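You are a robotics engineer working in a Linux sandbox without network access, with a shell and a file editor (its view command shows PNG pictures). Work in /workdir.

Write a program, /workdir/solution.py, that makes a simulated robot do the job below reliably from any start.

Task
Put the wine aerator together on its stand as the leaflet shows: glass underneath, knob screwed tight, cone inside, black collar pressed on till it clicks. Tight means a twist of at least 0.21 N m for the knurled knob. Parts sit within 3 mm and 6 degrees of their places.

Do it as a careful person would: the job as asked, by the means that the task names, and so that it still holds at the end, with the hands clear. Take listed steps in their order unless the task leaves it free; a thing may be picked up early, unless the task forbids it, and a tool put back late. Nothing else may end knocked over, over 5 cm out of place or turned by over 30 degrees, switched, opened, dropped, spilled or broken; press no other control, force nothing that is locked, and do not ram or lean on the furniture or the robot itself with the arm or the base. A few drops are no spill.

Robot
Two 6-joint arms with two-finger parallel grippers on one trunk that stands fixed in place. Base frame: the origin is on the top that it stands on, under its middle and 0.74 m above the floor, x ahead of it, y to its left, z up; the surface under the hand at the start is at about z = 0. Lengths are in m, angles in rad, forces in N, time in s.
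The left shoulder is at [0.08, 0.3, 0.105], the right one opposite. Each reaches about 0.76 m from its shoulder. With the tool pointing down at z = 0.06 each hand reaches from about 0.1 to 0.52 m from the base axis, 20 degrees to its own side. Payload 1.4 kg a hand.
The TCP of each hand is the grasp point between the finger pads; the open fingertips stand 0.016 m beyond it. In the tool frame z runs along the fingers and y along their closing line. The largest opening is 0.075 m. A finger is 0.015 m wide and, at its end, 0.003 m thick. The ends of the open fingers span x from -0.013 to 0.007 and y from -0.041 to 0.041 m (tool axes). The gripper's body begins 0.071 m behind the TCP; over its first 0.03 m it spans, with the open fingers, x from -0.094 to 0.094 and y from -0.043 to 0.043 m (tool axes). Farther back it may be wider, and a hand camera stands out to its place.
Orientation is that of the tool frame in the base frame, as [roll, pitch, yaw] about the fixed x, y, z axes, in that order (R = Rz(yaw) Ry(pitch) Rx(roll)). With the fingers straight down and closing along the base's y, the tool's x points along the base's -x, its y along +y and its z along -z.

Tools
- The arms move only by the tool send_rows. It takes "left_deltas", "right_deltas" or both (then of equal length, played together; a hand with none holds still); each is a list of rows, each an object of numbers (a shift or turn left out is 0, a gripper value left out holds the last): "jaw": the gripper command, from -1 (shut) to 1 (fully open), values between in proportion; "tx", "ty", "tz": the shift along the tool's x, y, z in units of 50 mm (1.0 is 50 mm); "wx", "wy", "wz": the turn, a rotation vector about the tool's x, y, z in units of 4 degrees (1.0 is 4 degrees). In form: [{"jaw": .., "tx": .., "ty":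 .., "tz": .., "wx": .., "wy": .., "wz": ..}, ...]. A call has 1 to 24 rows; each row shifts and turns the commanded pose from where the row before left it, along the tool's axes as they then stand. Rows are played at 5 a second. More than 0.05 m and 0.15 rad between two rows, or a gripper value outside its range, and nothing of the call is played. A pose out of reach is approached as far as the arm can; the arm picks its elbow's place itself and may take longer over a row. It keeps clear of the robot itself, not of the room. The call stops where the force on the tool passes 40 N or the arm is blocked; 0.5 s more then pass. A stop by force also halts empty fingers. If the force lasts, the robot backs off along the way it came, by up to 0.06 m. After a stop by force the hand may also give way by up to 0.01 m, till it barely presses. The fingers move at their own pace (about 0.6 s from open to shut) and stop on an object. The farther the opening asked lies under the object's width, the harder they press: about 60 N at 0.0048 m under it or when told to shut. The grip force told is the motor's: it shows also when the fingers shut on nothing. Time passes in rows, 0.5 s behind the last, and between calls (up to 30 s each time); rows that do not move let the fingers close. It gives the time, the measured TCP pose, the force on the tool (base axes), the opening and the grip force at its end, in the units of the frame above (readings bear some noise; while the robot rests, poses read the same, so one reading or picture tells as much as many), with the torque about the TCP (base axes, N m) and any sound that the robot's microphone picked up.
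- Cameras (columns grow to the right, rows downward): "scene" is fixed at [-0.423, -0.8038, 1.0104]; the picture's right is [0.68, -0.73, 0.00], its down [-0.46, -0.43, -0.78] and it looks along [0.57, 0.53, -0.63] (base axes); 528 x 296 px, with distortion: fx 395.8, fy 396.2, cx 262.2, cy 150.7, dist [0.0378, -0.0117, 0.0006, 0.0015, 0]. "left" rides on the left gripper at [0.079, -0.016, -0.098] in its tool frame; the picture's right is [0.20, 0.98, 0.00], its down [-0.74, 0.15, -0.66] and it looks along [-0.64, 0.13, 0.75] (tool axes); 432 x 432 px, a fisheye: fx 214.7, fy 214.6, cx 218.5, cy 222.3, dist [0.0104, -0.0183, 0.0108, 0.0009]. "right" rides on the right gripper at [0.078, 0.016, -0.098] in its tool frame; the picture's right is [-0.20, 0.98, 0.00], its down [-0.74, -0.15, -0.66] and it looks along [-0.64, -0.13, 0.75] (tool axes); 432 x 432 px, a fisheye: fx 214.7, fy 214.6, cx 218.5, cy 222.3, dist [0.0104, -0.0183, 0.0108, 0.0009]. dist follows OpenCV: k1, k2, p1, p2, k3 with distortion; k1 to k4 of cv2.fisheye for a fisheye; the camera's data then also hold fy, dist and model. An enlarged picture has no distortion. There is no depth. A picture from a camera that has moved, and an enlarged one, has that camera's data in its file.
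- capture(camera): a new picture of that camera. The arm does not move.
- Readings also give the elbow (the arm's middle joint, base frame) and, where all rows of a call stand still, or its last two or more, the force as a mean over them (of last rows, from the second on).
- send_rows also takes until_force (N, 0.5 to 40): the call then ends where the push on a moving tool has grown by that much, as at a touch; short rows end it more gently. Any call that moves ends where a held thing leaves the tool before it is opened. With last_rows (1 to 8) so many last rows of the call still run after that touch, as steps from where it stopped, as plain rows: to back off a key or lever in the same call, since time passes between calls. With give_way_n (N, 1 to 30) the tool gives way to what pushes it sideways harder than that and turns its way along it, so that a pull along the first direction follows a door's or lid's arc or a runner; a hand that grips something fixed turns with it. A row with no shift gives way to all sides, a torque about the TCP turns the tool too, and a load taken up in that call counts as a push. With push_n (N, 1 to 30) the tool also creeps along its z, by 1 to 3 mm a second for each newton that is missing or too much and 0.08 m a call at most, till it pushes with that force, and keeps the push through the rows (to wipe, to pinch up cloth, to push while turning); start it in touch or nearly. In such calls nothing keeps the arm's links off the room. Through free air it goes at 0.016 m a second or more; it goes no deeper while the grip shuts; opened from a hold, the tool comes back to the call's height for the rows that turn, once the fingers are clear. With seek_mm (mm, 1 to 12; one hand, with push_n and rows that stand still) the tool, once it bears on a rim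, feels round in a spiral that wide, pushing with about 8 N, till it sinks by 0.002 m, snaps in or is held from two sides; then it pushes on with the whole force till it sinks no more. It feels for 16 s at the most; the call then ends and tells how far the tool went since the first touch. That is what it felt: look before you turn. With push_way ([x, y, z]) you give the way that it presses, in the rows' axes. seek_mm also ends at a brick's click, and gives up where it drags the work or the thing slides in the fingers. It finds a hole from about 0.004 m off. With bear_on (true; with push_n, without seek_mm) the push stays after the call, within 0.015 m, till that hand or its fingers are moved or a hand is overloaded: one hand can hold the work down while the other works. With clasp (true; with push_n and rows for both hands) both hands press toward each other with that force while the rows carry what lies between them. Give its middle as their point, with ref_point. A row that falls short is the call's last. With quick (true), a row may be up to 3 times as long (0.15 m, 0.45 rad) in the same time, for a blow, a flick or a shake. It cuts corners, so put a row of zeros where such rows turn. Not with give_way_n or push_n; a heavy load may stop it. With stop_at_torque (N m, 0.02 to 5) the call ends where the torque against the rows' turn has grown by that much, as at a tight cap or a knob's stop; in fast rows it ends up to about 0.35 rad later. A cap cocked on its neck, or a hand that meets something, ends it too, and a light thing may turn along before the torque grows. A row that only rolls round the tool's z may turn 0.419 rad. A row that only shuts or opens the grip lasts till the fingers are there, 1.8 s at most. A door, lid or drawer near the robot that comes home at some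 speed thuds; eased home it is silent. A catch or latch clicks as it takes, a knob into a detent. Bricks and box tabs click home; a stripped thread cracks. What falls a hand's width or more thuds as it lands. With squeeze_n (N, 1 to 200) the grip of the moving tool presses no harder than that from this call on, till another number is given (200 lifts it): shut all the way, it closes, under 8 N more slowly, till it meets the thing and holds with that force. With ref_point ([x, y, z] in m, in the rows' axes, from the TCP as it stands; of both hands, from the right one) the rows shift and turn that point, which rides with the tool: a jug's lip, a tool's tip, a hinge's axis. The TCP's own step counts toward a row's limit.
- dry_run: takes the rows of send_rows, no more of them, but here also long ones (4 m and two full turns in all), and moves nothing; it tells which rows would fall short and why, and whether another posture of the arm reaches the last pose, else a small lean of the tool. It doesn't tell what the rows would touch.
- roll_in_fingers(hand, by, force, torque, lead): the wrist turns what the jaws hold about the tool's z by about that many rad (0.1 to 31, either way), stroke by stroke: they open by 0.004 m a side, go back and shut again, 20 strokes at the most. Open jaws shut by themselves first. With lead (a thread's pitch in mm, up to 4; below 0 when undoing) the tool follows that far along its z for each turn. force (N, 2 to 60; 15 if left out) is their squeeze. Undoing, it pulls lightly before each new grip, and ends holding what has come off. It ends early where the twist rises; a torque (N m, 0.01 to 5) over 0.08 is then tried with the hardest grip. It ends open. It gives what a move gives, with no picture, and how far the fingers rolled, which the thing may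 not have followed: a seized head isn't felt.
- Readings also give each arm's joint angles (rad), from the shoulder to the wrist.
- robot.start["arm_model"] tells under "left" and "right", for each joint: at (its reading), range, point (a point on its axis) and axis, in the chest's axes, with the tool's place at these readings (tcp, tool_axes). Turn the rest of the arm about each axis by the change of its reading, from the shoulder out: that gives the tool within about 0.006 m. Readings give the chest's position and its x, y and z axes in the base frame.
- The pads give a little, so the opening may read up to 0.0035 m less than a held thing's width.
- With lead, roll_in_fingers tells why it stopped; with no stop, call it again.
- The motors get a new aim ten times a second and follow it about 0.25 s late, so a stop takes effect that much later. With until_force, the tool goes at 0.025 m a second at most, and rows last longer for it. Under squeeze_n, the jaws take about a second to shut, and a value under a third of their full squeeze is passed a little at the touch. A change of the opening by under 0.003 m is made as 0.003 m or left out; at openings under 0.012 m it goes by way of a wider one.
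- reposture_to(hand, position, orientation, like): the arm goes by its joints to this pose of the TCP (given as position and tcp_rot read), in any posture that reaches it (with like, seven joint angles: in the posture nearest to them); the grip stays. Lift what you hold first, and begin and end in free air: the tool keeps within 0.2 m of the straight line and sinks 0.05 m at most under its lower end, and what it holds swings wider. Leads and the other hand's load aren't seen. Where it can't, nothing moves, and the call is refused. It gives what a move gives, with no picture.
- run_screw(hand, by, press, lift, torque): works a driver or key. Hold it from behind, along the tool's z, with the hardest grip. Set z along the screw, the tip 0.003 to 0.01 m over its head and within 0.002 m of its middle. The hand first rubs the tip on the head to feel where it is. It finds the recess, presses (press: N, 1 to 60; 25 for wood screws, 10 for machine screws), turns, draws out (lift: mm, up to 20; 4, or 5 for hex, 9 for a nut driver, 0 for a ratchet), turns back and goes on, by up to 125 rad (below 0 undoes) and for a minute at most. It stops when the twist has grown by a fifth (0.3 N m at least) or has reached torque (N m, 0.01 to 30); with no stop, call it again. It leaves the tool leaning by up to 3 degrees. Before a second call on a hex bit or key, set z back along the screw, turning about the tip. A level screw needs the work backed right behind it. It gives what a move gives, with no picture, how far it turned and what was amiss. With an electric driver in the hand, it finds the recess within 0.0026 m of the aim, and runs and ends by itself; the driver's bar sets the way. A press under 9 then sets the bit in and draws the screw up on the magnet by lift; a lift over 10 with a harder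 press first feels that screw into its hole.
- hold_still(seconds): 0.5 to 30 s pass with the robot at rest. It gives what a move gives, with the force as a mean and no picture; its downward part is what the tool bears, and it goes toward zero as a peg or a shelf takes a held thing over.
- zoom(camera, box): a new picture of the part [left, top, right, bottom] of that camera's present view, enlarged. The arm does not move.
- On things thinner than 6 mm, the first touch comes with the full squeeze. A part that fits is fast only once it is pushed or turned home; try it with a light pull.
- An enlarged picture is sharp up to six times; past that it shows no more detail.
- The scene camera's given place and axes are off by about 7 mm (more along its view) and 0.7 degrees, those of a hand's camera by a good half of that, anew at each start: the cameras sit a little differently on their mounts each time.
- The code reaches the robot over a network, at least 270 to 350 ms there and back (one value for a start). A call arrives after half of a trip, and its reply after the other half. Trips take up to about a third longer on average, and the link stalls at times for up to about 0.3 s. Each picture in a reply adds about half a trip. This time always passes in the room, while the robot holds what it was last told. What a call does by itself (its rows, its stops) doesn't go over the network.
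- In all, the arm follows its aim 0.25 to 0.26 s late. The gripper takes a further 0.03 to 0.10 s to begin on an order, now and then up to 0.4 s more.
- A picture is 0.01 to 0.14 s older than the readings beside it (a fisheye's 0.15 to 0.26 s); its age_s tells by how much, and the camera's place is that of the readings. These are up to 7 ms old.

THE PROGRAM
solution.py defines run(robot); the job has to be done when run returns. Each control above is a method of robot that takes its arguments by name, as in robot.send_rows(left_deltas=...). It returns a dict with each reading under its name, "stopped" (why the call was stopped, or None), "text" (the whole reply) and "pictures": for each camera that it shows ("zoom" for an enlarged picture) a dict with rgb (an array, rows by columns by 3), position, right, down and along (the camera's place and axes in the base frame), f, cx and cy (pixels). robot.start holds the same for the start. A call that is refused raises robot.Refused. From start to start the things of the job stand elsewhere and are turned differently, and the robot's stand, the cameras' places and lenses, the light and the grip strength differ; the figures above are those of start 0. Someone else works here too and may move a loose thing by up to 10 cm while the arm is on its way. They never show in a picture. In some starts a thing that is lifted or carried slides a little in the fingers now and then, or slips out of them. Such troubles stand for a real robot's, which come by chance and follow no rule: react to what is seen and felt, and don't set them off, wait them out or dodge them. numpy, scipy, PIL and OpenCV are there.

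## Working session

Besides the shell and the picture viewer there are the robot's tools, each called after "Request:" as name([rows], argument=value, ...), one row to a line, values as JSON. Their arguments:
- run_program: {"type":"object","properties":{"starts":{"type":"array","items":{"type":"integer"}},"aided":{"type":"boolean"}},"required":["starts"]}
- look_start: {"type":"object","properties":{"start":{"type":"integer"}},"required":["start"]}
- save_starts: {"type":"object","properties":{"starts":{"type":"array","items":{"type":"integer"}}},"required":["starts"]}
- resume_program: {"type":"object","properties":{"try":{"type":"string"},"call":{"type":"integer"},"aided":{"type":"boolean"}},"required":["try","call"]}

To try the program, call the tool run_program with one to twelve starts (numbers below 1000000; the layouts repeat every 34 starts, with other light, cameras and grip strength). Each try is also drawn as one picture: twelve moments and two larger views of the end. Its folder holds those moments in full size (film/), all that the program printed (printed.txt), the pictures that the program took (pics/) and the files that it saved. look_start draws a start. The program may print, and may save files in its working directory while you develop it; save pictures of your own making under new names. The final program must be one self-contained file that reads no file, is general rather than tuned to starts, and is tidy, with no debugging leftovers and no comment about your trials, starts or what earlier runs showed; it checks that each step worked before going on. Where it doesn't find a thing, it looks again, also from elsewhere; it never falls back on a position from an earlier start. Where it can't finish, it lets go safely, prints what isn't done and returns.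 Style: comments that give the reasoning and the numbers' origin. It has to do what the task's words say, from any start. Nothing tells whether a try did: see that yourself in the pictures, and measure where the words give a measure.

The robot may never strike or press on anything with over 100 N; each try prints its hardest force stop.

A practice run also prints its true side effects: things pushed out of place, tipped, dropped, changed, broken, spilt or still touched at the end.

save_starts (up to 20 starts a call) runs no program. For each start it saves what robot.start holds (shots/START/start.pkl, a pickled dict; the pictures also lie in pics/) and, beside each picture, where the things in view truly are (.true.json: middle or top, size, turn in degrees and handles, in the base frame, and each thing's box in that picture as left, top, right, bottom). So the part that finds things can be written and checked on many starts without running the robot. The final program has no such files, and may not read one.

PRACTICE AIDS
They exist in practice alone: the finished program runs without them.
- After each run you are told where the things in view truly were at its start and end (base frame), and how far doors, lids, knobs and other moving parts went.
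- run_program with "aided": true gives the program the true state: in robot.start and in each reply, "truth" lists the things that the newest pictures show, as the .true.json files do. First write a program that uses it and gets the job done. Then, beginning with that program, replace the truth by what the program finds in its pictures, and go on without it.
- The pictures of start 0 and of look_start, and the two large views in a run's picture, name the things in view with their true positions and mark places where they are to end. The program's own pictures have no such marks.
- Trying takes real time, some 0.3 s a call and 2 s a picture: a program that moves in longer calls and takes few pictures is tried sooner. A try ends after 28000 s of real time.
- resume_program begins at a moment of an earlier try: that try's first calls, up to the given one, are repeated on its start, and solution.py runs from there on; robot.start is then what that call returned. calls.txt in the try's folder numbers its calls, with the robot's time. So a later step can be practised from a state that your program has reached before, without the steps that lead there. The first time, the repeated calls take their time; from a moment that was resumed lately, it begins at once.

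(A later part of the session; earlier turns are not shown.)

```bash
cd /workdir && cat src/parts.py src/body.py src/spec.py src/fit.py
```

```text
PARTS = {
    "base": Shape(
        Lathe([(0, 3), (55, 3), (55, 19.2), (54.2, 20), (0, 20)], box=(35, 0)),
        Lathe([(10.3, 20), (16, 20), (16, 60), (12.5, 60), (10.3, 57.8)], at=(-50, 0, 0), box=(0, 0)),
        Lathe([(30.6, 20), (35, 20), (35, 26), (32.5, 26), (30.6, 23.8)], at=(40, 0, 0))),
    "dish": Shape(Lathe([(0, 0), (28.5, 0), (30, 1.5), (30, 17), (27.5, 17), (26, 15.5), (26, 4), (0, 4)])),
    "glass": Shape(Lathe([(0, 0), (23.2, 0), (25.9, 74), (24, 74, 0), (21.5, 6, 0), (0, 6)]), clear=True),
    "column": Shape(
        Lathe([(0, 0), (8.6, 0), (10, 1.4), (10, 130), (7, 130), (7, 144), (5.8, 145), (0, 145)], box=(0, 0)),
        Lathe([(0, 145), (4, 145), (4, 157.8), (3, 159), (0, 159)])),
    "arm": Shape(
        Lathe([(8.7, 0), (17, 0), (17, 16.4), (8.7, 16.4), (7.2, 15), (7.2, 1.6)], box=(0, 0)),
        Lathe([(0, 0), (11.9, 0), (11.9, 15.3), (0, 15.3)], at=(42, 0, 0), box=(15, 0)),
        Lathe([(15.1, 0), (25.6, 0), (25.6, 16.4), (17.1, 16.4), (15.1, 14.5)], at=(90, 0, 0))),
    "knob": Shape(Lathe([(0, 0), (11, 0), (11, 6), (16, 6), (16, 19.5), (14, 22), (0, 22)])),
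    "body": Shape(Lathe([(0, 0), (14, 0), (14.8, 1), (14.8, 49.7), (23, 49.7), (23, 86), (21, 86), (19, 84), (19, 54.5), (0, 54.5)])),
    "cone": Shape(Lathe([(0, 0), (15.6, 0), (18, 2.4), (18, 4), (6, 14), (6, 43), (4, 45), (0, 45)])),
    "collar": Shape(Lathe([(25.4, 0), (28.3, 0), (28.3, 44), (26.6, 44), (25, 42.4), (25, 20), (19, 16), (19, 8), (23.3, 8), (23.3, 2.7)])),
    "sieve": Shape(Lathe([(0, 0), (20.6, 0), (24.6, 5), (24.6, 11.9), (28.3, 11.9), (28.3, 23), (23.6, 23), (21.5, 21), (21.5, 5.6), (0, 5.6)])),
}

class Hull:
    """A convex solid given by its corners in mm, with those of its edges that show well."""

    def __init__(self, points, lines=()):
        self.points, self.lines = np.array(points) / 1000, np.array(lines).reshape(-1, 2, 3) / 1000
        self.planes = np.unique(ConvexHull(self.points).equations.round(6), axis=0)

    def distance(self, P):
        return (P @ self.planes[:, :3].T + self.planes[:, 3]).max(-1)

    def edges(self, eye, step):
        return np.vstack([np.zeros((0, 7))] + [edge_points(a, b, step, 1) for a, b in self.lines])

    def corners(self):
        return np.array([self.points.min(0), self.points.max(0)])


class Balls:
    """A rough stand-in for a part of the robot."""
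    clear = False

    def __init__(self, centres, radii):
        self.centres, self.radii = centres, radii

    def distance(self, P):
        square = (P * P).sum(-1)[..., None] - 2 * P @ self.centres.T + (self.centres ** 2).sum(1)
        return (np.sqrt(np.maximum(square, 0)) - self.radii).min(-1)

    def hides(self, P, eye, slack):
        way, to = unit(P - eye), self.centres - eye
        along = way @ to.T
        near = (to * to).sum(1) - along ** 2 < (self.radii + slack) ** 2
        return (near & (along > 0) & (along < np.linalg.norm(P - eye, axis=1)[:, None])).any(1)


def chain(a, b, n):
    return np.linspace(a, b, n) / 1000


# A finger in tool axes, y counted from its inner face: a wedge for the tip and one for the root.
TIP = [(5.4, 0, 16), (6.8, 2.4, 16), (-4.3, 0, 16), (-4.3, 2.4, 16), (7.2, 0.4, -15), (8, 7.3, -15), (-30.7, 0.8, -15), (-30.7, 5, -15)]
ROOT = TIP[4:] + [(7, 2.9, -50), (7.7, 22.3, -50), (-62, 2, -41), (-62, 12, -45), (-92, 2, -48), (-92, 22, -66), (7, 22, -66), (7, 2, -66), (-92, 2, -66)]
FINGER_EDGES = [((5.4, -0.1, 16), (7.2, 0.4, -15)), ((7.2, 0.4, -15), (7, 2.9, -50)), ((6.8, 2.4, 16), (7.4, 4.6, 0)),
                ((7.4, 4.6, 0), (8, 7.3, -15)), ((8, 7.3, -15), (7.7, 22.3, -50)), ((-4.3, -0.4, 16), (-42, 1.3, -28.2)),
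                ((5.4, -0.1, 16), (6.8, 2.4, 16)), ((5.4, -0.1, 16), (-4.3, -0.4, 16))]
PALM = [(x, y, z) for x in (-94, 7) for y in (-43, 43) for z in (-66, -101)]


@functools.lru_cache(64)
def gripper(opening_mm, clear=False):
    def placed(points, side):
        return (np.array(points) + [0, opening_mm / 2, 0]) * [1, side, 1]

    tips = [Hull(placed(TIP, side), placed(FINGER_EDGES, side)) for side in (1, -1)]
    return Shape(*tips, *[Hull(placed(ROOT, side)) for side in (1, -1)], Hull(PALM), clear=clear)


def balls(*groups):
    """Rows of x, y, z, radius, and the air that is to be left round the ball."""
    return np.vstack([np.c_[points, np.full(len(points), r / 1000), np.full(len(points), air / 1000)] for points, r, air in groups])


FINGER_BALLS = balls((chain((4.5, 1.5, 14.5), (-3, 1.5, 14.5), 2), 1.8, 1.5),
                     (chain((4.5, 2.5, 7), (4, 4, -15), 4), 3.3, 1.5), (chain((-8, 2, 7), (-27, 3, -15), 4), 2.8, 1.5),
                     (chain((1, 7, -26), (-2, 12, -55), 3), 9, 3), (chain((-35, 5, -28), (-83, 12, -57), 5), 9, 4),
                     (chain((-25, 10, -45), (-55, 12, -57), 2), 12, 3))
HAND_BALLS = balls(*[(chain((-8, y, -83), (-78, y, -83), 4), 20, 6) for y in (-27, 0, 27)],
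                   (chain((-44, 0, -110), (-44, 0, -200), 4), 35, 10), (chain((0, 0, -118), (55, 0, -112), 3), 16, 6))
CAMERA_BALL = {hand: balls((chain((83, -20 * s, -108), (0, 0, 0), 1), 20, 8)) for hand, s in SIDE.items()}
UPPER_BALLS = balls((chain((0, 0, 90), (0, 0, 264), 5), 42, 15))
FORE_BALLS = balls((chain((-60, 0, 40), (-60, 0, 245), 6), 36, 15))
WRIST_BALLS = balls((chain((-50, 0, 74), (0, 0, 74), 2), 36, 12))
FOOT_BALLS = {hand: balls((chain((60, 300 * s, 15), (60, 300 * s, 55), 2), 45, 0), (chain((80, 300 * s, 105), (0, 0, 0), 1), 52, 0))
              for hand, s in SIDE.items()}
MAST_BALLS = balls((chain((0, 0, 10), (0, 0, 45), 2), 58, 0), (chain((0, 0, 80), (-135, 0, 540), 16), 28, 0),
                   (chain((-135, 0, 570), (-135, 0, 680), 4), 30, 0), (chain((-80, -30, 700), (-80, 30, 700), 2), 60, 0))


def arm_balls(hand, q, opening, load=None):
    """Centres, radii and wanted air of the balls that cover an arm; load holds more of them in tool axes."""
    a, b, c, _, e = links(hand, q)
    finger = FINGER_BALLS + [0, opening / 2, 0, 0, 0]
    tool = np.vstack([finger, finger * [1, -1, 1, 1, 1], HAND_BALLS, CAMERA_BALL[hand]] + ([] if load is None else [load]))
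    groups = ((a, UPPER_BALLS), (b, FORE_BALLS), (c, WRIST_BALLS), (e, tool))
    table = np.vstack([g for _, g in groups])
    return np.concatenate([apply(T, g[:, :3]) for T, g in groups], -2), table[:, 3], table[:, 4]

BOARD = [(-210, -96.5, 0), (210, -96.5, 0), (210, 38, 265), (-210, 38, 265)]
SHAPES = {**PARTS, "leaflet": Shape(Hull(BOARD + [(-210, 96.5, 0), (210, 96.5, 0)], list(zip(BOARD, np.roll(BOARD, 1, 0)))))}

PLAY, DRIFT, SIZE = 0.002, 0.004, 0.008


@dataclasses.dataclass
class Step:
    """How a part is held and where it goes; lengths in mm."""
    on: str            # the part that takes it
    seat: tuple        # its place in that part's frame
    depth: float       # how far above the seat it is clear of that part
    bites: list        # where the pads go: the point between them, the part's width there, and turns about its axis in degrees
    pad: float         # how far beyond the TCP such a point lies
    squeeze: float     # N
    ways: int = 0      # in how many turns about its axis it looks the same; 0 for a round one
    free: float = 0    # how much of the depth it only passes round a thin stud or stem


STEPS = {
    "dish": Step("base", (40, 0, 20), 6, [((0, 0, 15), 60, [0])], 10, 30),
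    "glass": Step("dish", (0, 0, 4), 13, [((0, 0, 48), 49.6, [0])], 2, 20),
    "column": Step("base", (-50, 0, 20), 40, [((0, 0, 90), 20, [0]), ((0, 0, 115), 20, [0])], 11, 60, 4),
    "arm": Step("column", (0, 0, 130), 29, [((0, 0, 12), 34, [0, 180]), ((35, 0, 11.5), 23.8, [0, 180]),
                                            ((90, 0, 12), 51.2, [-40, -20, 0, 20, 40, 140, 160, 180, 200, 220])], 10, 50, 1, 14),
    "knob": Step("column", (0, 0, 153), 6, [((0, 0, 14), 32, [0])], 9, 40),
    "body": Step("arm", (90, 0, -33.8), 50.2, [((0, 0, 70), 46, [0])], 4, 40),
    "cone": Step("body", (0, 0, 54), 32, [((0, 0, 39), 12, [0])], 9, 20),
    "collar": Step("body", (0, 0, 78.5), 20.5, [((0, 0, 24), 56.2, [0])], 2, 60, 0, 13),
    "sieve": Step("collar", (0, 0, 32.1), 11.9, [((0, 0, 21), 56.6, [0])], 10, 30),
}
KNOB_HOME, PITCH = 0.146, 0.00125
TIGHT = 0.34
HOLD_DOWN = 8
PRESS = 32
STIFFNESS = np.array([80, 80, 80, 10, 10, 7])
STAND_OFF = 0.075
GOOD_FIT, SURE_FIT = 0.17, 0.3
MOUNT = {"left": pose(rot([-0.5997, -0.488, 1.3037]), [0.0786, -0.0163, -0.0973]),
         "right": pose(rot([-0.515, -0.6325, 1.6898]), [0.0787, 0.0163, -0.0985])}
HOVER = 0.018
MOST_TROUBLES = 6


TURNED = ("leaflet", "base", "column", "arm")


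def seat_of(name):
    return shift(*np.array(STEPS[name].seat) / 1000)


def play_of(name, mm, degrees):
    """A covariance for a part's pose; a round part's turn about its axis means nothing and is left alone."""
    return spread(mm, degrees * np.array([1, 1, name not in STEPS or STEPS[name].ways > 0]))


def resting(name, tilts):
    """Poses in which a thing lies on the table, tipped about its y axis by these degrees, with its middle over the origin."""
    shape = SHAPES[name]
    poses = turn(1, -np.radians(tilts)) @ pose(p=-shape.middle)
    lowest = apply(poses, shape.edges(np.array([1.0, 0, 0]), 0.002)[:, :3])[..., 2].min(1)
    return pose(p=-lowest[:, None] * UP) @ poses


RESTS = {name: resting(name, tilts) for name, tilts in {
    "dish": [0, 180], "glass": [0, 88], "column": [90, 0], "arm": [0, 180], "knob": [0, 180, 90], "body": [0, 80.5, 180],
    "cone": [0, 107], "collar": [0, 90, 180], "sieve": [0, 180]}.items()}
RESTS.update({"base": np.eye(4)[None], "leaflet": np.eye(4)[None]})


def on_table(T, mm, degrees, lift=0.3):
    """A covariance, in its own axes, for a thing at pose T that may have slid and turned on the table."""
    R = np.kron(np.eye(2), T[:3, :3])
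    return R.T @ spread([mm, mm, lift], [lift, lift, degrees]) @ R

def soft_picture(view):
    if not hasattr(view, "soft"):
        a = np.sqrt(view.rgb.astype(np.float32) + 12)
        a = a @ np.float32([[1 / 3, 0.8, 0.4], [1 / 3, 0, -0.8], [1 / 3, -0.8, 0.4]])
        a[..., 0], a[..., 1:] = cv2.GaussianBlur(a[..., 0], (0, 0), 0.7), cv2.GaussianBlur(a[..., 1:], (0, 0), 1.2)
        view.soft = a
        view.gy, view.gx = np.gradient(a, axis=(0, 1))
        view.grain = max(0.012, float(np.percentile(np.linalg.norm(view.gx, axis=2)[view.rgb.max(2) > 25], 50)))
    return view.soft


def outline(view, shape, T, others=(), px=4.0):
    """The edge points of a shape at pose T that the view can see."""
    eye = apply(inv(T), view.T[:3, 3])
    E = shape.edges(eye, px * np.linalg.norm(eye - shape.middle) / view.f[0])
    u = view.project(apply(T, E[:, :3]))
    E = E[(E[:, 6] > 0) & (u > 3).all(1) & (u < view.size - 4).all(1)]
    if not shape.clear:
        E = E[~shape.hides(E[:, :3], eye)]
    for other, To, slack in others:
        if not other.clear:
            back = inv(To)
            E = E[~other.hides(apply(back @ T, E[:, :3]), apply(back, view.T[:3, 3]), slack)]
    return E


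def in_picture(view, T, E):
    P = apply(T, E[:, :3])
    u = view.project(P)
    t = unit(view.project(P + 1e-4 * E[:, 3:6] @ T[:3, :3].T) - u)
    return P, u, t[:, ::-1] * [-1, 1]


def contrast(view, u, n, offsets):
    """How strongly the picture changes across the edge at each offset, from 0 to 1."""
    soft_picture(view)
    at = (u[:, None, None] + offsets[:, None, None] * n[:, None, None] + np.array([-1.5, 0, 1.5])[:, None] * (n[:, ::-1] * [-1, 1])[:, None, None])
    at = at.astype(np.float32).reshape(len(u), -1, 2)
    gx, gy = (cv2.remap(g, at, None, cv2.INTER_LINEAR).reshape(len(u), -1, 3, 3).mean(2) for g in (view.gx, view.gy))
    nx, ny = n[:, 0, None, None], n[:, 1, None, None]
    across, along = np.linalg.norm(gx * nx + gy * ny, axis=2), np.linalg.norm(gx * ny - gy * nx, axis=2)
    return across, np.maximum(across - along, 0) ** 2 / (across ** 2 + (3 * view.grain) ** 2)


def nearest_edges(view, u, n, reach):
    s = np.arange(-reach - 1, reach + 1.01, 0.5)
    g, sure = contrast(view, u, n, s)
    a, b, c = g[:, :-2], g[:, 1:-1], g[:, 2:]
    score = np.where((b >= a) & (b > c), sure[:, 1:-1], 0)
    k = (score * np.exp(-(s[1:-1] / reach) ** 2)).argmax(1)
    i = np.arange(len(u))
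    a, b, c = a[i, k], b[i, k], c[i, k]
    return s[k + 1] + 0.25 * np.clip((a - c) / np.minimum(a - 2 * b + c, -1e-9), -1, 1), score[i, k]


def nudge(T, x, centre):
    R = rot(x[3:])
    return pose(R, centre + x[:3] - R @ centre) @ T


def pixel_slopes(view, P, u, n, origin):
    """By how many pixels each edge point moves across its edge for a shift, and a turn about the origin."""
    J = ((view.project(P + 1e-5 * np.eye(3)[:, None]) - u) * n).sum(-1).T / 1e-5
    return np.c_[J, np.cross(P - origin, J)]


def refine(view, E, T, info, reaches=(4, 3, 2, 1.5, 1.5), T0=None):
    T0 = T if T0 is None else T0
    for reach in reaches:
        P, u, n = in_picture(view, T, E)
        d, w = nearest_edges(view, u, n, reach)
        J, off = pixel_slopes(view, P, u, n, T[:3, 3]), between(T0, T)
        x = np.zeros(6)
        for scale in (reach / 2, reach / 3, reach / 3):
            k = w * E[:, 6] / (1 + ((d - J @ x) / scale) ** 2) ** 2
            H = (J.T * k) @ J / 4
            x = np.linalg.solve(H + info, (J.T * k) @ d / 4 - info @ off)
        T = nudge(T, x, T[:3, 3])
    return T, H, float(k.sum() / E[:, 6].sum())


def edge_maps(view, blur):
    """For twelve directions, how much more like an edge each pixel is than its surroundings."""
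    if not hasattr(view, "maps"):
        soft_picture(view)
        sharp = []
        for a in np.arange(12) * np.pi / 12:
            c, s = np.float32(np.cos(a)), np.float32(np.sin(a))
            smear = np.zeros((7, 7), np.float32)
            for t in np.linspace(-2.4, 2.4, 9):
                smear[int(round(3 + t * c)), int(round(3 - t * s))] += 1 / 9
            across, along = (np.sqrt(cv2.transform(cv2.filter2D(g, -1, smear) ** 2, np.ones((1, 3))))
                             for g in (view.gx * c + view.gy * s, view.gx * s - view.gy * c))
            sharp.append(np.maximum(across - along, 0) ** 2 / (across ** 2 + np.float32(2.5 * view.grain) ** 2))
        view.maps = {0: sharp}
    if blur not in view.maps:
        maps = np.array([cv2.GaussianBlur(m, (0, 0), blur) - 0.7 * cv2.blur(m, (int(6 * blur + 10) | 1,) * 2) for m in view.maps[0]])
        maps[:, [0, -1]] = maps[:, :, [0, -1]] = 0
        view.maps[blur] = maps * np.float32(np.hypot(blur, 1.5) / 2)
    return view.maps[blur]


def edge_scores(view, E, poses, blur):
    """How well an outline lies on the picture's edges at each of many poses."""
    maps, out = edge_maps(view, blur), []
    E = E.astype(np.float32)
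    for i in range(0, len(poses), 500):
        T = (inv(view.T) @ poses[i:i + 500]).astype(np.float32)
        u = view.pixels(apply(T, E[:, :3]))
        t = view.pixels(apply(T, E[:, :3] + 0.001 * E[:, 3:6])) - u
        way = np.rint(np.arctan2(t[..., 0], -t[..., 1]) * (12 / np.pi)).astype(int) % 12
        x, y = (np.clip(u[..., k] + 0.5, 0, view.size[k] - 1).astype(int) for k in (0, 1))
        out.append(maps[way, y, x] @ E[:, 6] / E[:, 6].sum())
    return np.concatenate(out)


def nudged(T, X):
    return pose(rot(X[:, 3:]) @ T[:3, :3], T[:3, 3] + X[:, :3])


def search(view, E, T0, cov, keep=5):
    """Likely poses: draw many, keep the best that differ, and draw round those again on sharper maps."""
    E = E[np.linspace(0, len(E) - 1, min(len(E), 110)).astype(int)]
    J = pixel_slopes(view, *in_picture(view, T0, E), T0[:3, 3])
    metric, info = J.T @ J / len(J), np.linalg.inv(cov)
    rng = np.random.default_rng(0)
    scatter = np.sqrt(np.trace(metric @ cov))
    blur = float(np.clip(2 ** np.round(np.log2(scatter / 3.5)), 1, 16))
    X = rng.multivariate_normal(np.zeros(6), 2 * cov, int(np.clip(600 * scatter, 600, 9000)), check_valid="ignore")
    X[0] = 0
    while True:
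        score = edge_scores(view, E, nudged(T0, X), blur) - 0.0015 * ((X @ info) * X).sum(1)
        best = []
        for _ in range(keep if blur == 1 else 16):
            best.append(X[score.argmax()])
            score[(((X - best[-1]) @ metric) * (X - best[-1])).sum(1) < (1.3 * blur) ** 2] = -9
        if blur == 1:
            return nudged(T0, np.array(best))
        steps = rng.multivariate_normal(np.zeros(6), np.linalg.inv(info + metric / (0.45 * blur) ** 2), 200, check_valid="ignore")
        steps[0] = 0
        X = (np.array(best)[:, None] + steps).reshape(-1, 6)
        blur /= 2


def locate(view, shape, T0, cov, others=()):
    """Fit a shape whose pose is T0 with covariance cov (shift, then turn about its origin)."""
    E = outline(view, shape, T0, others)
    if len(E) < 20:
        return T0, np.zeros((6, 6)), 0.0
    info = np.linalg.inv(cov)
    fits = [refine(view, E, T, info, (4, 3, 2, 1.5), T0) for T in (T0, *search(view, E, T0, cov))]
    T = max(fits, key=lambda fit: fit[2] - 0.002 * between(T0, fit[0]) @ info @ between(T0, fit[0]))[0]
    E = outline(view, shape, T, others, 3.0)
    if len(E) < 20:
        return T0, np.zeros((6, 6)), 0.0
    return refine(view, E, T, info, (3, 2, 1.5, 1.5), T0)


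def fit_floor(view, P, origin):
    """The error that a fit keeps however many edge points it has, from the model's dimensions and the edges' blur."""
    middle = P.mean(0)
    ray = middle - view.T[:3, 3]
    far, size = np.linalg.norm(ray), np.sqrt(((P - middle) ** 2).sum(1).mean())
    side = 0.00012 + 0.25 * far / view.f[0]
    cov = np.diag([side ** 2] * 3 + [(0.7 * side / size) ** 2] * 3)
    cov[:3, :3] += np.outer(ray, ray) * (0.5 * side / size) ** 2
    A = about(origin - middle)
    return A @ cov @ A.T
```

```bash
cd /workdir && cat src/belief.py src/plan.py
```

```text
def spread(mm, degrees):
    """A covariance of shifts and turns from their standard deviations, one or three of each."""
    return np.diag(np.r_[np.broadcast_to(mm, 3) / 1000, np.radians(np.broadcast_to(degrees, 3))] ** 2)


class Belief:
    """One Kalman filter over all that is uncertain: the cameras' mounts, the arms' joints and the things.

    Each frame has a pose in its parent (None is the table) and six error states; an arm has six for its
    joints' offsets and six for their play. As all share one covariance, an error that is common to a held
    part and its seat drops out of the move between them."""

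    def __init__(self):
        self.parent, self.local, self.joints = {}, {}, {}
        self.error = {hand + kind: np.zeros(6) for hand in SIDE for kind in (" offset", " play")}
        self.error.update({name + " size": np.zeros(1) for name in SHAPES})
        widths = dict.fromkeys(["scene camera", "left camera", "right camera", *SHAPES], 6) | {name: len(x) for name, x in self.error.items()}
        self.slot = {name: slice(end - widths[name], end) for name, end in zip(widths, itertools.accumulate(widths.values()))}
        self.P = np.zeros((sum(widths.values()),) * 2)
        for hand in SIDE:
            self.redraw(hand + " offset", np.diag([0.03] * 5 + [0.05]) ** 2)
            self.relax(hand)
        for name in SHAPES:
            self.redraw(name + " size", SIZE ** 2)

    def loosen(self, name, cov):
        self.P[self.slot[name], self.slot[name]] += cov

    def redraw(self, name, cov):
        """Drop all that was learnt of these states."""
        self.P[self.slot[name]] = self.P[:, self.slot[name]] = 0
        self.loosen(name, cov)
        if name in self.error:
            self.error[name][:] = 0

    def put(self, name, parent, T, cov):
        self.parent[name], self.local[name] = parent, T
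        self.redraw(name, cov)

    def forget(self, name):
        self.parent.pop(name, None)
        self.local.pop(name, None)

    def correction(self, hand):
        return self.error[hand + " offset"] + self.error[hand + " play"]

    def frame(self, name):
        """A frame's pose, and the twists by which it moves with each state."""
        if name is None or name in SIDE:
            J = np.zeros((6, len(self.P)))
            if name is None:
                return np.eye(4), J
            q = self.joints[name] + self.correction(name)
            J[:, self.slot[name + " offset"]] = J[:, self.slot[name + " play"]] = joint_twists(name, q)
            return fk(name, q), J
        T, J = self.frame(self.parent[name])
        T = T @ self.local[name]
        J[:, self.slot[name]] += own_twists(T)
        return T, J

    def pose(self, name):
        return self.frame(name)[0]

    def seen_from(self, name, other):
        """A frame's pose, and its shift and turn against another frame for each state."""
        T, J = self.frame(name)
        return T, about(T[:3, 3]) @ (J - self.frame(other)[1])

    def doubt(self, name, other):
        D = self.seen_from(name, other)[1]
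        return D @ self.P @ D.T

    def moved(self, hand, q):
        """Take new joint readings. The play is drawn anew as a joint turns; sag makes the offsets drift."""
        travel = abs(q - self.joints.get(hand, q))
        self.joints[hand] = q
        s, keep = self.slot[hand + " play"], np.exp(-np.maximum(travel - 0.001, 0) / 0.08)
        self.error[hand + " play"] *= keep
        self.P[s] *= keep[:, None]
        self.P[:, s] *= keep
        self.loosen(hand + " play", np.diag(1 - keep ** 2) * PLAY ** 2)
        self.loosen(hand + " offset", np.eye(6) * DRIFT ** 2 * min(np.linalg.norm(travel), 1))

    def relax(self, hand, size=PLAY):
        """Draw the play anew: under load the links give way beyond what the motors read, and spring back after."""
        self.redraw(hand + " play", np.eye(6) * size ** 2)

    def root(self, name):
        """The thing on the table or in a hand that this one rides on."""
        return self.root(self.parent[name]) if self.parent[name] in SHAPES else name

    def learn(self, D, H, g):
        """Take a measurement of D x in information form: its cost is x' D' H D x / 2 - g' D x."""
        K = self.P @ D.T @ np.linalg.inv(np.eye(len(H)) + H @ D @ self.P @ D.T)
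        x = K @ g
        self.P -= K @ H @ D @ self.P
        self.P = (self.P + self.P.T) / 2
        for name, s in self.slot.items():
            if name in self.error:
                self.error[name] += x[s]
            elif name in self.local:
                self.local[name] = self.local[name] @ pose(rot(x[s][3:]), x[s][:3])

@dataclasses.dataclass
class Grip:
    """A way to hold a part."""
    hand: str
    tool: np.ndarray   # the tool's pose in the part's frame
    width: float
    cost: float = 0.0

    @property
    def key(self):
        return self.hand, self.tool.tobytes()

    @property
    def opening(self):
        """Coming in, the jaws leave 9 mm a side for what is not known of the part's place."""
        return min(self.width + 0.018, 0.075)

    @property
    def parting(self):
        """Letting go, 6 mm a side will do, and 4 mm on the cone's stem."""
        return min(self.width + (0.012 if self.width > 0.015 else 0.008), 0.075)


@dataclasses.dataclass
class Visit:
    """How a hand comes to a part, or leaves it, at one place."""
    cost: float
    grip: Grip
    spin: np.ndarray = None   # a turn about the part's axis under which it looks the same
    way: np.ndarray = None    # from the grip to where the open jaws are clear of it


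@dataclasses.dataclass
class Plan:
    """How to take a part and set it down: in its seat, or at a spot on the table."""
    cost: float
    take: Visit = None
    give: Visit = None
    spot: np.ndarray = None


def cheapest(options):
    return min((option for option in options if np.isfinite(option.cost)), key=lambda option: option.cost, default=None)


def spins(name):
    n = STEPS[name].ways or 36
    return turn(2, np.arange(n) * 2 * np.pi / n)


def grips(name, steep=False):
    """The jaws close across the part's axis and lean about their closing line.

    With a positive lean the camera is low and sees under the part; about 30 degrees is best for that, and for the
    wrist's reach over the stand. Steep leans are for a part that lies on its side."""
    step = STEPS[name]
    leans = (-55, -42, -30, -18, -5, 10, 20, 28, 36, 43, 48, 53, 60) + ((-85, -70, 68, 76, 88) if steep else ())
    for k, (bite, width, turns) in enumerate(step.bites):
        for a, lean, hand in itertools.product(np.radians(turns), leans, SIDE):
            tool = shift(*np.array(bite) / 1000) @ turn(2, a) @ turn(1, np.pi - np.radians(lean)) @ shift(z=-step.pad / 1000)
            yield Grip(hand, tool, width / 1000, 0.4 * k + abs(np.sin(a)) + abs(lean - 30) / 60)


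def moved_by(T, way):
    return pose(p=way) @ T


def push_bias(hand, q, point, force):
    """By how much the soft joints' aim has to lead for the tool to bear straight down at a point."""
    return joint_twists(hand, q).T @ np.r_[-force * UP, np.cross(point, -force * UP)] / STIFFNESS


def outside(hull, P):
    """How far points lie outside a convex outline on the table."""
    return (P[..., :2] @ hull.equations[:, :2].T + hull.equations[:, 2]).max(-1)


class Planner:
    """Finds grips and paths that are in reach and keep clear of all that the belief holds."""

    def __init__(self, belief):
        self.belief = belief
        self.rest = {hand: belief.joints[hand] for hand in SIDE}
        around = np.array([unit(v) for v in itertools.product((-1, 0, 1), repeat=2)])
        robot = np.vstack([MAST_BALLS[:, :4], *(np.column_stack(arm_balls(hand, self.rest[hand], 0.075)[:2]) for hand in SIDE)])
        plates = [(0.06 + x, 0.3 * s + y) for x in (-0.035, 0.035) for y in (-0.1, 0.1) for s in (1, -1)]
        self.free = ConvexHull(np.vstack([(robot[:, None, :2] + robot[:, None, 3:] * around).reshape(-1, 2), plates]))
        self.table = None
        self.failed = collections.Counter()

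    def map_room(self):
        """Walls may be near, but none runs between the robot and the things; between the things there is table."""
        things = self.things()
        feet = {name: apply(T, SHAPES[name].skin)[:, :2] for name, T in things.items()}
        self.free = ConvexHull(np.vstack([self.free.points, *feet.values()]))
        self.table = ConvexHull(np.vstack([*feet.values(), [(0.06, -0.2), (0.06, 0.2)]]))

    def solve(self, hand, T):
        """The joints as they are to read for a true tool pose, and their margin to the limits."""
        q, margin = ik(hand, T)
        q = q - self.belief.correction(hand)
        return q, np.minimum(margin + 0.03, np.minimum(q - Q_LOW, Q_HIGH - q).min(-1))

    def things(self, without=()):
        b = self.belief
        return {name: b.pose(name) for name in SHAPES if name in b.local and name not in without and b.parent[name] not in SIDE}

    def clearance(self, hand, Q, opening, things, other_joints, load=None):
        """For each row of joints: the least room beyond the wanted air, up to 0.03 m, and the reach out of known space."""
        P, radii, air = arm_balls(hand, Q + self.belief.correction(hand), opening, load)
        gap = P[..., 2].copy()
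        need = radii + air
        for name, T in things.items():
            shape = SHAPES[name]
            near = np.linalg.norm(P - apply(T, shape.middle), axis=-1) < shape.radius + need + 0.03
            if near.any():
                gap[near] = np.minimum(gap[near], shape.distance(apply(inv(T), P[near])) - (0.015 if name == "leaflet" else 0))
        other = OTHER[hand]
        centres, r, _ = arm_balls(other, other_joints, 0.075)
        fixed = np.vstack([MAST_BALLS[:12, :4], FOOT_BALLS[other][:, :4], np.c_[centres, r + 0.02][r > 0.01]])
        big = radii > 0.0025
        gap[:, big] = np.minimum(gap[:, big], Balls(fixed[:, :3], fixed[:, 3]).distance(P[:, big]))
        own = len(UPPER_BALLS) + len(FORE_BALLS)
        gap[:, own:] = np.minimum(gap[:, own:], Balls(FOOT_BALLS[hand][:, :3], FOOT_BALLS[hand][:, 3]).distance(P[:, own:]))
        for k in range(len(UPPER_BALLS)):
            gap[:, own + 2:] = np.minimum(gap[:, own + 2:], np.linalg.norm(P[:, own + 2:] - P[:, k:k + 1], axis=-1) - radii[k])
        return np.minimum((gap - need).min(-1), 0.03), np.maximum(outside(self.free, P[:, big]) + radii[big], 0).max(-1)

    def cost(self, hand, stations, opening, things):
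        """What speaks against each of several series of tool poses; infinite where one is out of reach or collides."""
        Q, margin = self.solve(hand, stations)
        margin = margin.min(0)
        cost = 3 * np.maximum(0.3 - margin, 0) + 0.5 * abs(Q[0, :, 4]) + 0.15 * abs(Q[0, :, 5])
        cost[margin < 0.05] = np.inf
        room, over = np.ones(len(cost)), np.zeros(len(cost))
        for rows in Q:
            ok = np.isfinite(cost)
            if not ok.any():
                break
            r, o = self.clearance(hand, rows[ok], opening, things, self.rest[OTHER[hand]])
            room[ok], over[ok] = np.minimum(room[ok], r), np.maximum(over[ok], o)
            cost[(room < 0) | (over > 0.12)] = np.inf
        return cost + 100 * np.maximum(0.004 - room, 0) + 12 * over

    def visit(self, name, grip, T, rise, opening, turns=None, extra=None):
        """The best way to have the part at pose T in this grip, with room to raise it and for the open jaws to come or go.

        The jaws come along their own line; where the arm lacks the reach for that, from above or level."""
        turns = spins(name) if turns is None else turns
        tool = T @ turns @ grip.tool
        things = {**self.things(), name: T}
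        cost = self.cost(grip.hand, np.array([moved_by(tool, u * rise * UP) for u in (0, 0.5, 1)]), opening, things)
        cost += 0 if extra is None else extra(tool)
        best = np.argsort(cost)[:min(8, np.isfinite(cost).sum())]
        back = -tool[best, :3, 2]
        options = []
        for k, way in enumerate((back, 0.7 * unit(0.2 * back + UP), unit(back * [1, 1, 0.25]))):
            stations = np.array([moved_by(tool[best], u * STAND_OFF * way) for u in (0.3, 0.6, 1)])
            total = grip.cost + self.failed[name, grip.key] + cost[best] + 0.5 * self.cost(grip.hand, stations, opening, things) + 0.5 * k
            options += [Visit(c, grip, turns[i], STAND_OFF * w) for c, i, w in zip(total, best, way)]
        return cheapest(options) or Visit(np.inf, grip)

    def rise(self, name):
        """How far a part is lifted straight up; from a seat it has to come all the way out."""
        return 0.03 if self.belief.parent[name] is None else STEPS[name].depth / 1000 + HOVER

    def take(self, name, grip):
        return self.visit(name, grip, self.belief.pose(name), self.rise(name), grip.opening)

    def give(self, name, grip):
        """How to set a part into its seat, with the seat's mouth in the camera's view and, for the collar, room to press."""
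        step = STEPS[name]
        T = self.belief.pose(step.on) @ seat_of(name)
        mouth = T[:3, 3] + step.depth / 1000 * UP

        def extra(tool):
            ray = unit(apply(inv(moved_by(tool, (step.depth / 1000 + 0.004) * UP) @ MOUNT[grip.hand]), mouth[None])[:, 0])
            cost = 10 * np.maximum(np.arccos(ray[:, 2]) - 0.7, 0)
            if name == "collar":
                Q = self.solve(grip.hand, tool)[0]
                Q = Q + [push_bias(grip.hand, q, mouth, PRESS) for q in Q]
                cost += 20 * np.maximum(0.05 - np.minimum(Q - Q_LOW, Q_HIGH - Q).min(-1), 0)
            return cost

        return self.visit(name, grip, T, step.depth / 1000 + HOVER, grip.parting, extra=extra)

    def relay(self, name, takes, gives, later):
        """A free place on the table where one grip can set the part down and another can take it up again later."""
        shape, things = SHAPES[name], {**later.things([name]), **self.things([name])}
        rests = RESTS[name][:2 if name == "column" else 1]
        rng = np.random.default_rng(0)
        kind = rng.integers(len(rests), size=4000)
        poses = pose(p=rng.uniform([0.05, -0.7, 0], [0.6, 0.7, 0], (4000, 3))) @ turn(2, rng.uniform(0, 2 * np.pi, 4000)) @ rests[kind]
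        P = apply(poses, shape.skin)
        robot = np.vstack([MAST_BALLS[:2], *FOOT_BALLS.values()])
        room = np.min([Balls(robot[:, :3], robot[:, 3] + 0.05).distance(P), *(SHAPES[n].distance(apply(inv(T), P)) for n, T in things.items())], (0, 2))
        good = np.nonzero((room > 0.03) & (outside(self.table, P).max(1) < 0))[0][:500 if STEPS[name].ways else 80]
        # Stood on end, the column tips at 7 degrees: that is the last choice.
        poses, total, chosen = poses[good], 8 * np.maximum(0.08 - room[good], 0) + 7 * kind[good], []
        for planner, visits in ((self, takes), (later, gives))[:2 if gives else 1]:
            visits = [v for hand in SIDE for v in sorted((v for v in visits if v.grip.hand == hand), key=lambda v: v.cost)[:12]]
            costs, things = [], planner.things([name])
            for v in visits:
                tool = (poses[:, None] @ spins(name)[::1 if STEPS[name].ways else 2] @ v.grip.tool).reshape(-1, 4, 4)
                stations = np.array([tool, moved_by(tool, 0.03 * UP), moved_by(tool, -STAND_OFF * tool[:, :3, 2])])
                costs.append(v.cost + planner.cost(v.grip.hand, stations, v.grip.opening, things).reshape(len(poses), -1).min(1))
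            total = total + np.min(costs, 0)
            chosen.append([visits[i] for i in np.argmin(costs, 0)])
        for i in np.argsort(total)[:min(10, np.isfinite(total).sum())]:
            give = self.visit(name, chosen[0][i].grip, poses[i], 0.03, chosen[0][i].grip.opening)
            if np.isfinite(give.cost):
                return Plan(total[i] + 3, chosen[0][i], give, poses[i])
        return Plan(np.inf)

    def takes(self, name):
        lying = self.belief.pose(name)[2, 2] < 0.7
        return [take for grip in grips(name, lying or name == "column") if np.isfinite((take := self.take(name, grip)).cost)]

    def gives(self, name):
        return [give for grip in grips(name, name == "column") if np.isfinite((give := self.give(name, grip)).cost)]

    def direct(self, name, takes):
        return cheapest(Plan(take.cost + give.cost, take, give) for take in takes for give in [self.give(name, take.grip)])

    def plan(self, name, held=None):
        """How to bring a part to its seat; by way of the table, where no one grip serves well at both ends."""
        takes = [Visit(0, held)] if held else self.takes(name)
        plans = [self.direct(name, takes) or Plan(np.inf)]
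        if plans[0].cost > 9 and takes and (gives := self.gives(name)):
            plans.append(self.relay(name, takes, gives, self))
        return cheapest(plans)

    def rescue(self, name):
        """How to move a part now, if the growing stand would bar the way to it by the time of its step."""
        later = copy.copy(self)
        later.belief = copy.deepcopy(self.belief)
        for other in itertools.takewhile(name.__ne__, STEPS):
            later.belief.put(other, STEPS[other].on, seat_of(other), spread(0, 0))
        costs = [min((take.cost for take in planner.takes(name)), default=np.inf) for planner in (self, later)]
        if costs[1] > costs[0] + 1.5 and (gives := later.gives(name)):
            return cheapest([self.relay(name, self.takes(name), gives, later)])
        return None

    def strokes(self):
        """The grip, the arrival and half the arc for turning the knob; 100 degrees at most, for the wrist's sake."""
        step = np.radians(5)
        turns, things = turn(2, np.arange(72) * step), self.things()
        options = []
        for grip in grips("knob"):
            ends = [self.belief.pose("column") @ shift(z=z) for z in (KNOB_HOME, seat_of("knob")[2, 3])]
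            cost = self.cost(grip.hand, np.array([T @ turns @ grip.tool for T in ends]), grip.parting, {n: T for n, T in things.items() if n != "knob"})
            for half in (10, 8, 6, 4, 3):
                worst = np.max([np.roll(cost, k) for k in range(-half, half + 1)], 0)
                if np.isfinite(worst.min()):
                    visit = self.visit("knob", grip, ends[1], 0, grip.opening, turns[[worst.argmin()]])
                    visit.cost, visit.half = visit.cost + worst.min() + 16 / half, half * step
                    options.append(visit)
        return cheapest(options)

    def choose_rest(self, hand):
        """A high pose for the idle arm: out of the other's way to the stand, inside the space that is known to be free,
        and with its camera on the stand. Each time this is asked anew, the directions that were chosen before count less."""
        bends = ((-0.15, 1.25, 1.2), (-0.15, 1.25, 1.4), (-0.15, 0.85, 1.3))
        Q = np.array([[yaw, *bend, side, roll] for yaw in np.radians(np.arange(-60, 91, 15)) for bend in bends
                      for side in (0, -0.4, 0.4, -0.8, 0.8) for roll in (0, -0.8, 0.8, -1.5, 1.5)])
        room, over = self.clearance(hand, Q, 0.075, self.things(), self.rest[OTHER[hand]])
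        P, base = arm_balls(hand, Q, 0.075)[0][:, len(UPPER_BALLS):], self.belief.pose("base")[:3, 3]
        lane = np.linspace(base + 0.25 * UP, [0.06, -0.3 * SIDE[hand], 0.35], 6)
        far = np.linalg.norm(P[:, :, None] - lane, axis=-1).min(1)
        rays = unit(apply(inv(fk(hand, Q) @ MOUNT[hand]), base + np.outer([0, 0.2], UP)))
        askew = np.clip(np.arccos(rays[..., 2]).max(1) - 0.65, 0, 1)
        cost = 100 * (0.03 - room) + 12 * over + 5 * np.maximum(0.4 - far[:, 0], 0) + 8 * np.maximum(0.25 - far.min(1), 0)
        cost += askew + abs(Q[:, [0, 4, 5]]) @ [0.1, 0.1, 0.03] + [self.failed[hand, round(yaw / 0.6)] for yaw in Q[:, 0]]
        self.rest[hand] = Q[cost.argmin()]
        self.failed[hand, round(self.rest[hand][0] / 0.6)] += 1

    def path(self, hand, start, goal, opening, load=None):
        """Joint waypoints from start to goal, or None: the shortest way through a net of poses, its legs checked as needed.

        The net is first made of raised and drawn-in poses over both ends, then also of random ones near these."""
        things, other = self.things(), self.belief.joints[OTHER[hand]]
        ends = np.array([start, goal])
        room, over = self.clearance(hand, ends, opening, things, other, load)

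        def vias(q):
            T = fk(hand, q)
            inward = np.r_[[0.06, 0.3 * SIDE[hand]] - T[:2, 3], 0]
            moves = [z * UP + pull * unit(inward) for z in (0.03, 0.07, 0.13, 0.22, 0.32) for pull in (0, np.linalg.norm(inward) - 0.27)]
            return [*ik(hand, moved_by(T, moves))[0], [q[0], -0.15, 1.25, 1.2, 0, 0], [q[0], -0.15, 0.85, 1.3, 0, 0]]

        def allowed(Q, most, limit):
            """The room asked for grows from what there is at the ends to the most on the way."""
            away = np.linalg.norm(fk(hand, Q)[:, None, :3, 3] - fk(hand, ends)[:, :3, 3], axis=-1)
            wanted = np.minimum((np.minimum(room, 0.004) - 0.003 + 7 * most * away).min(1), most)
            have, out = self.clearance(hand, Q, opening, things, other, load)
            return (have >= wanted) & (out < over.max() + limit)

        rng = np.random.default_rng(0)
        seeds = np.array([*ends, *vias(start), *vias(goal)])
        for extra, most, limit in ((0, 0.02, 0.02), (0, 0.02, 0.06), (120, 0.015, 0.06), (200, 0.006, 0.15)):
            nodes = seeds[rng.integers(len(seeds), size=extra)] + rng.normal(size=(extra, 6)) * rng.uniform(0.05, 0.4, (extra, 1))
            nodes = np.clip(np.vstack([seeds[2:], nodes]), Q_LOW + 0.06, Q_HIGH - 0.06)
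            nodes = np.vstack([ends, nodes[allowed(nodes, most, limit)]])
            tips = fk(hand, nodes)[:, :3, 3]
            length = np.linalg.norm(tips - tips[:, None], axis=-1) + 0.05 * abs(nodes - nodes[:, None]).sum(-1) + 0.03
            checked = set()
            for _ in range(600):
                before = dijkstra(length, indices=1, return_predecessors=True)[1]
                if before[0] < 0:
                    break
                way = [0]
                while way[-1] != 1:
                    way.append(before[way[-1]])
                legs = [leg for leg in zip(way, way[1:]) if leg not in checked]
                if not legs:
                    return nodes[way]
                i, j = legs[-1] if legs[-1][1] == 1 else legs[0]
                if allowed(np.linspace(nodes[i], nodes[j], 2 + int(abs(nodes[i] - nodes[j]).max() / 0.04)), most, limit).all():
                    checked |= {(i, j), (j, i)}
                else:
                    length[i, j] = length[j, i] = np.inf
        return None
```

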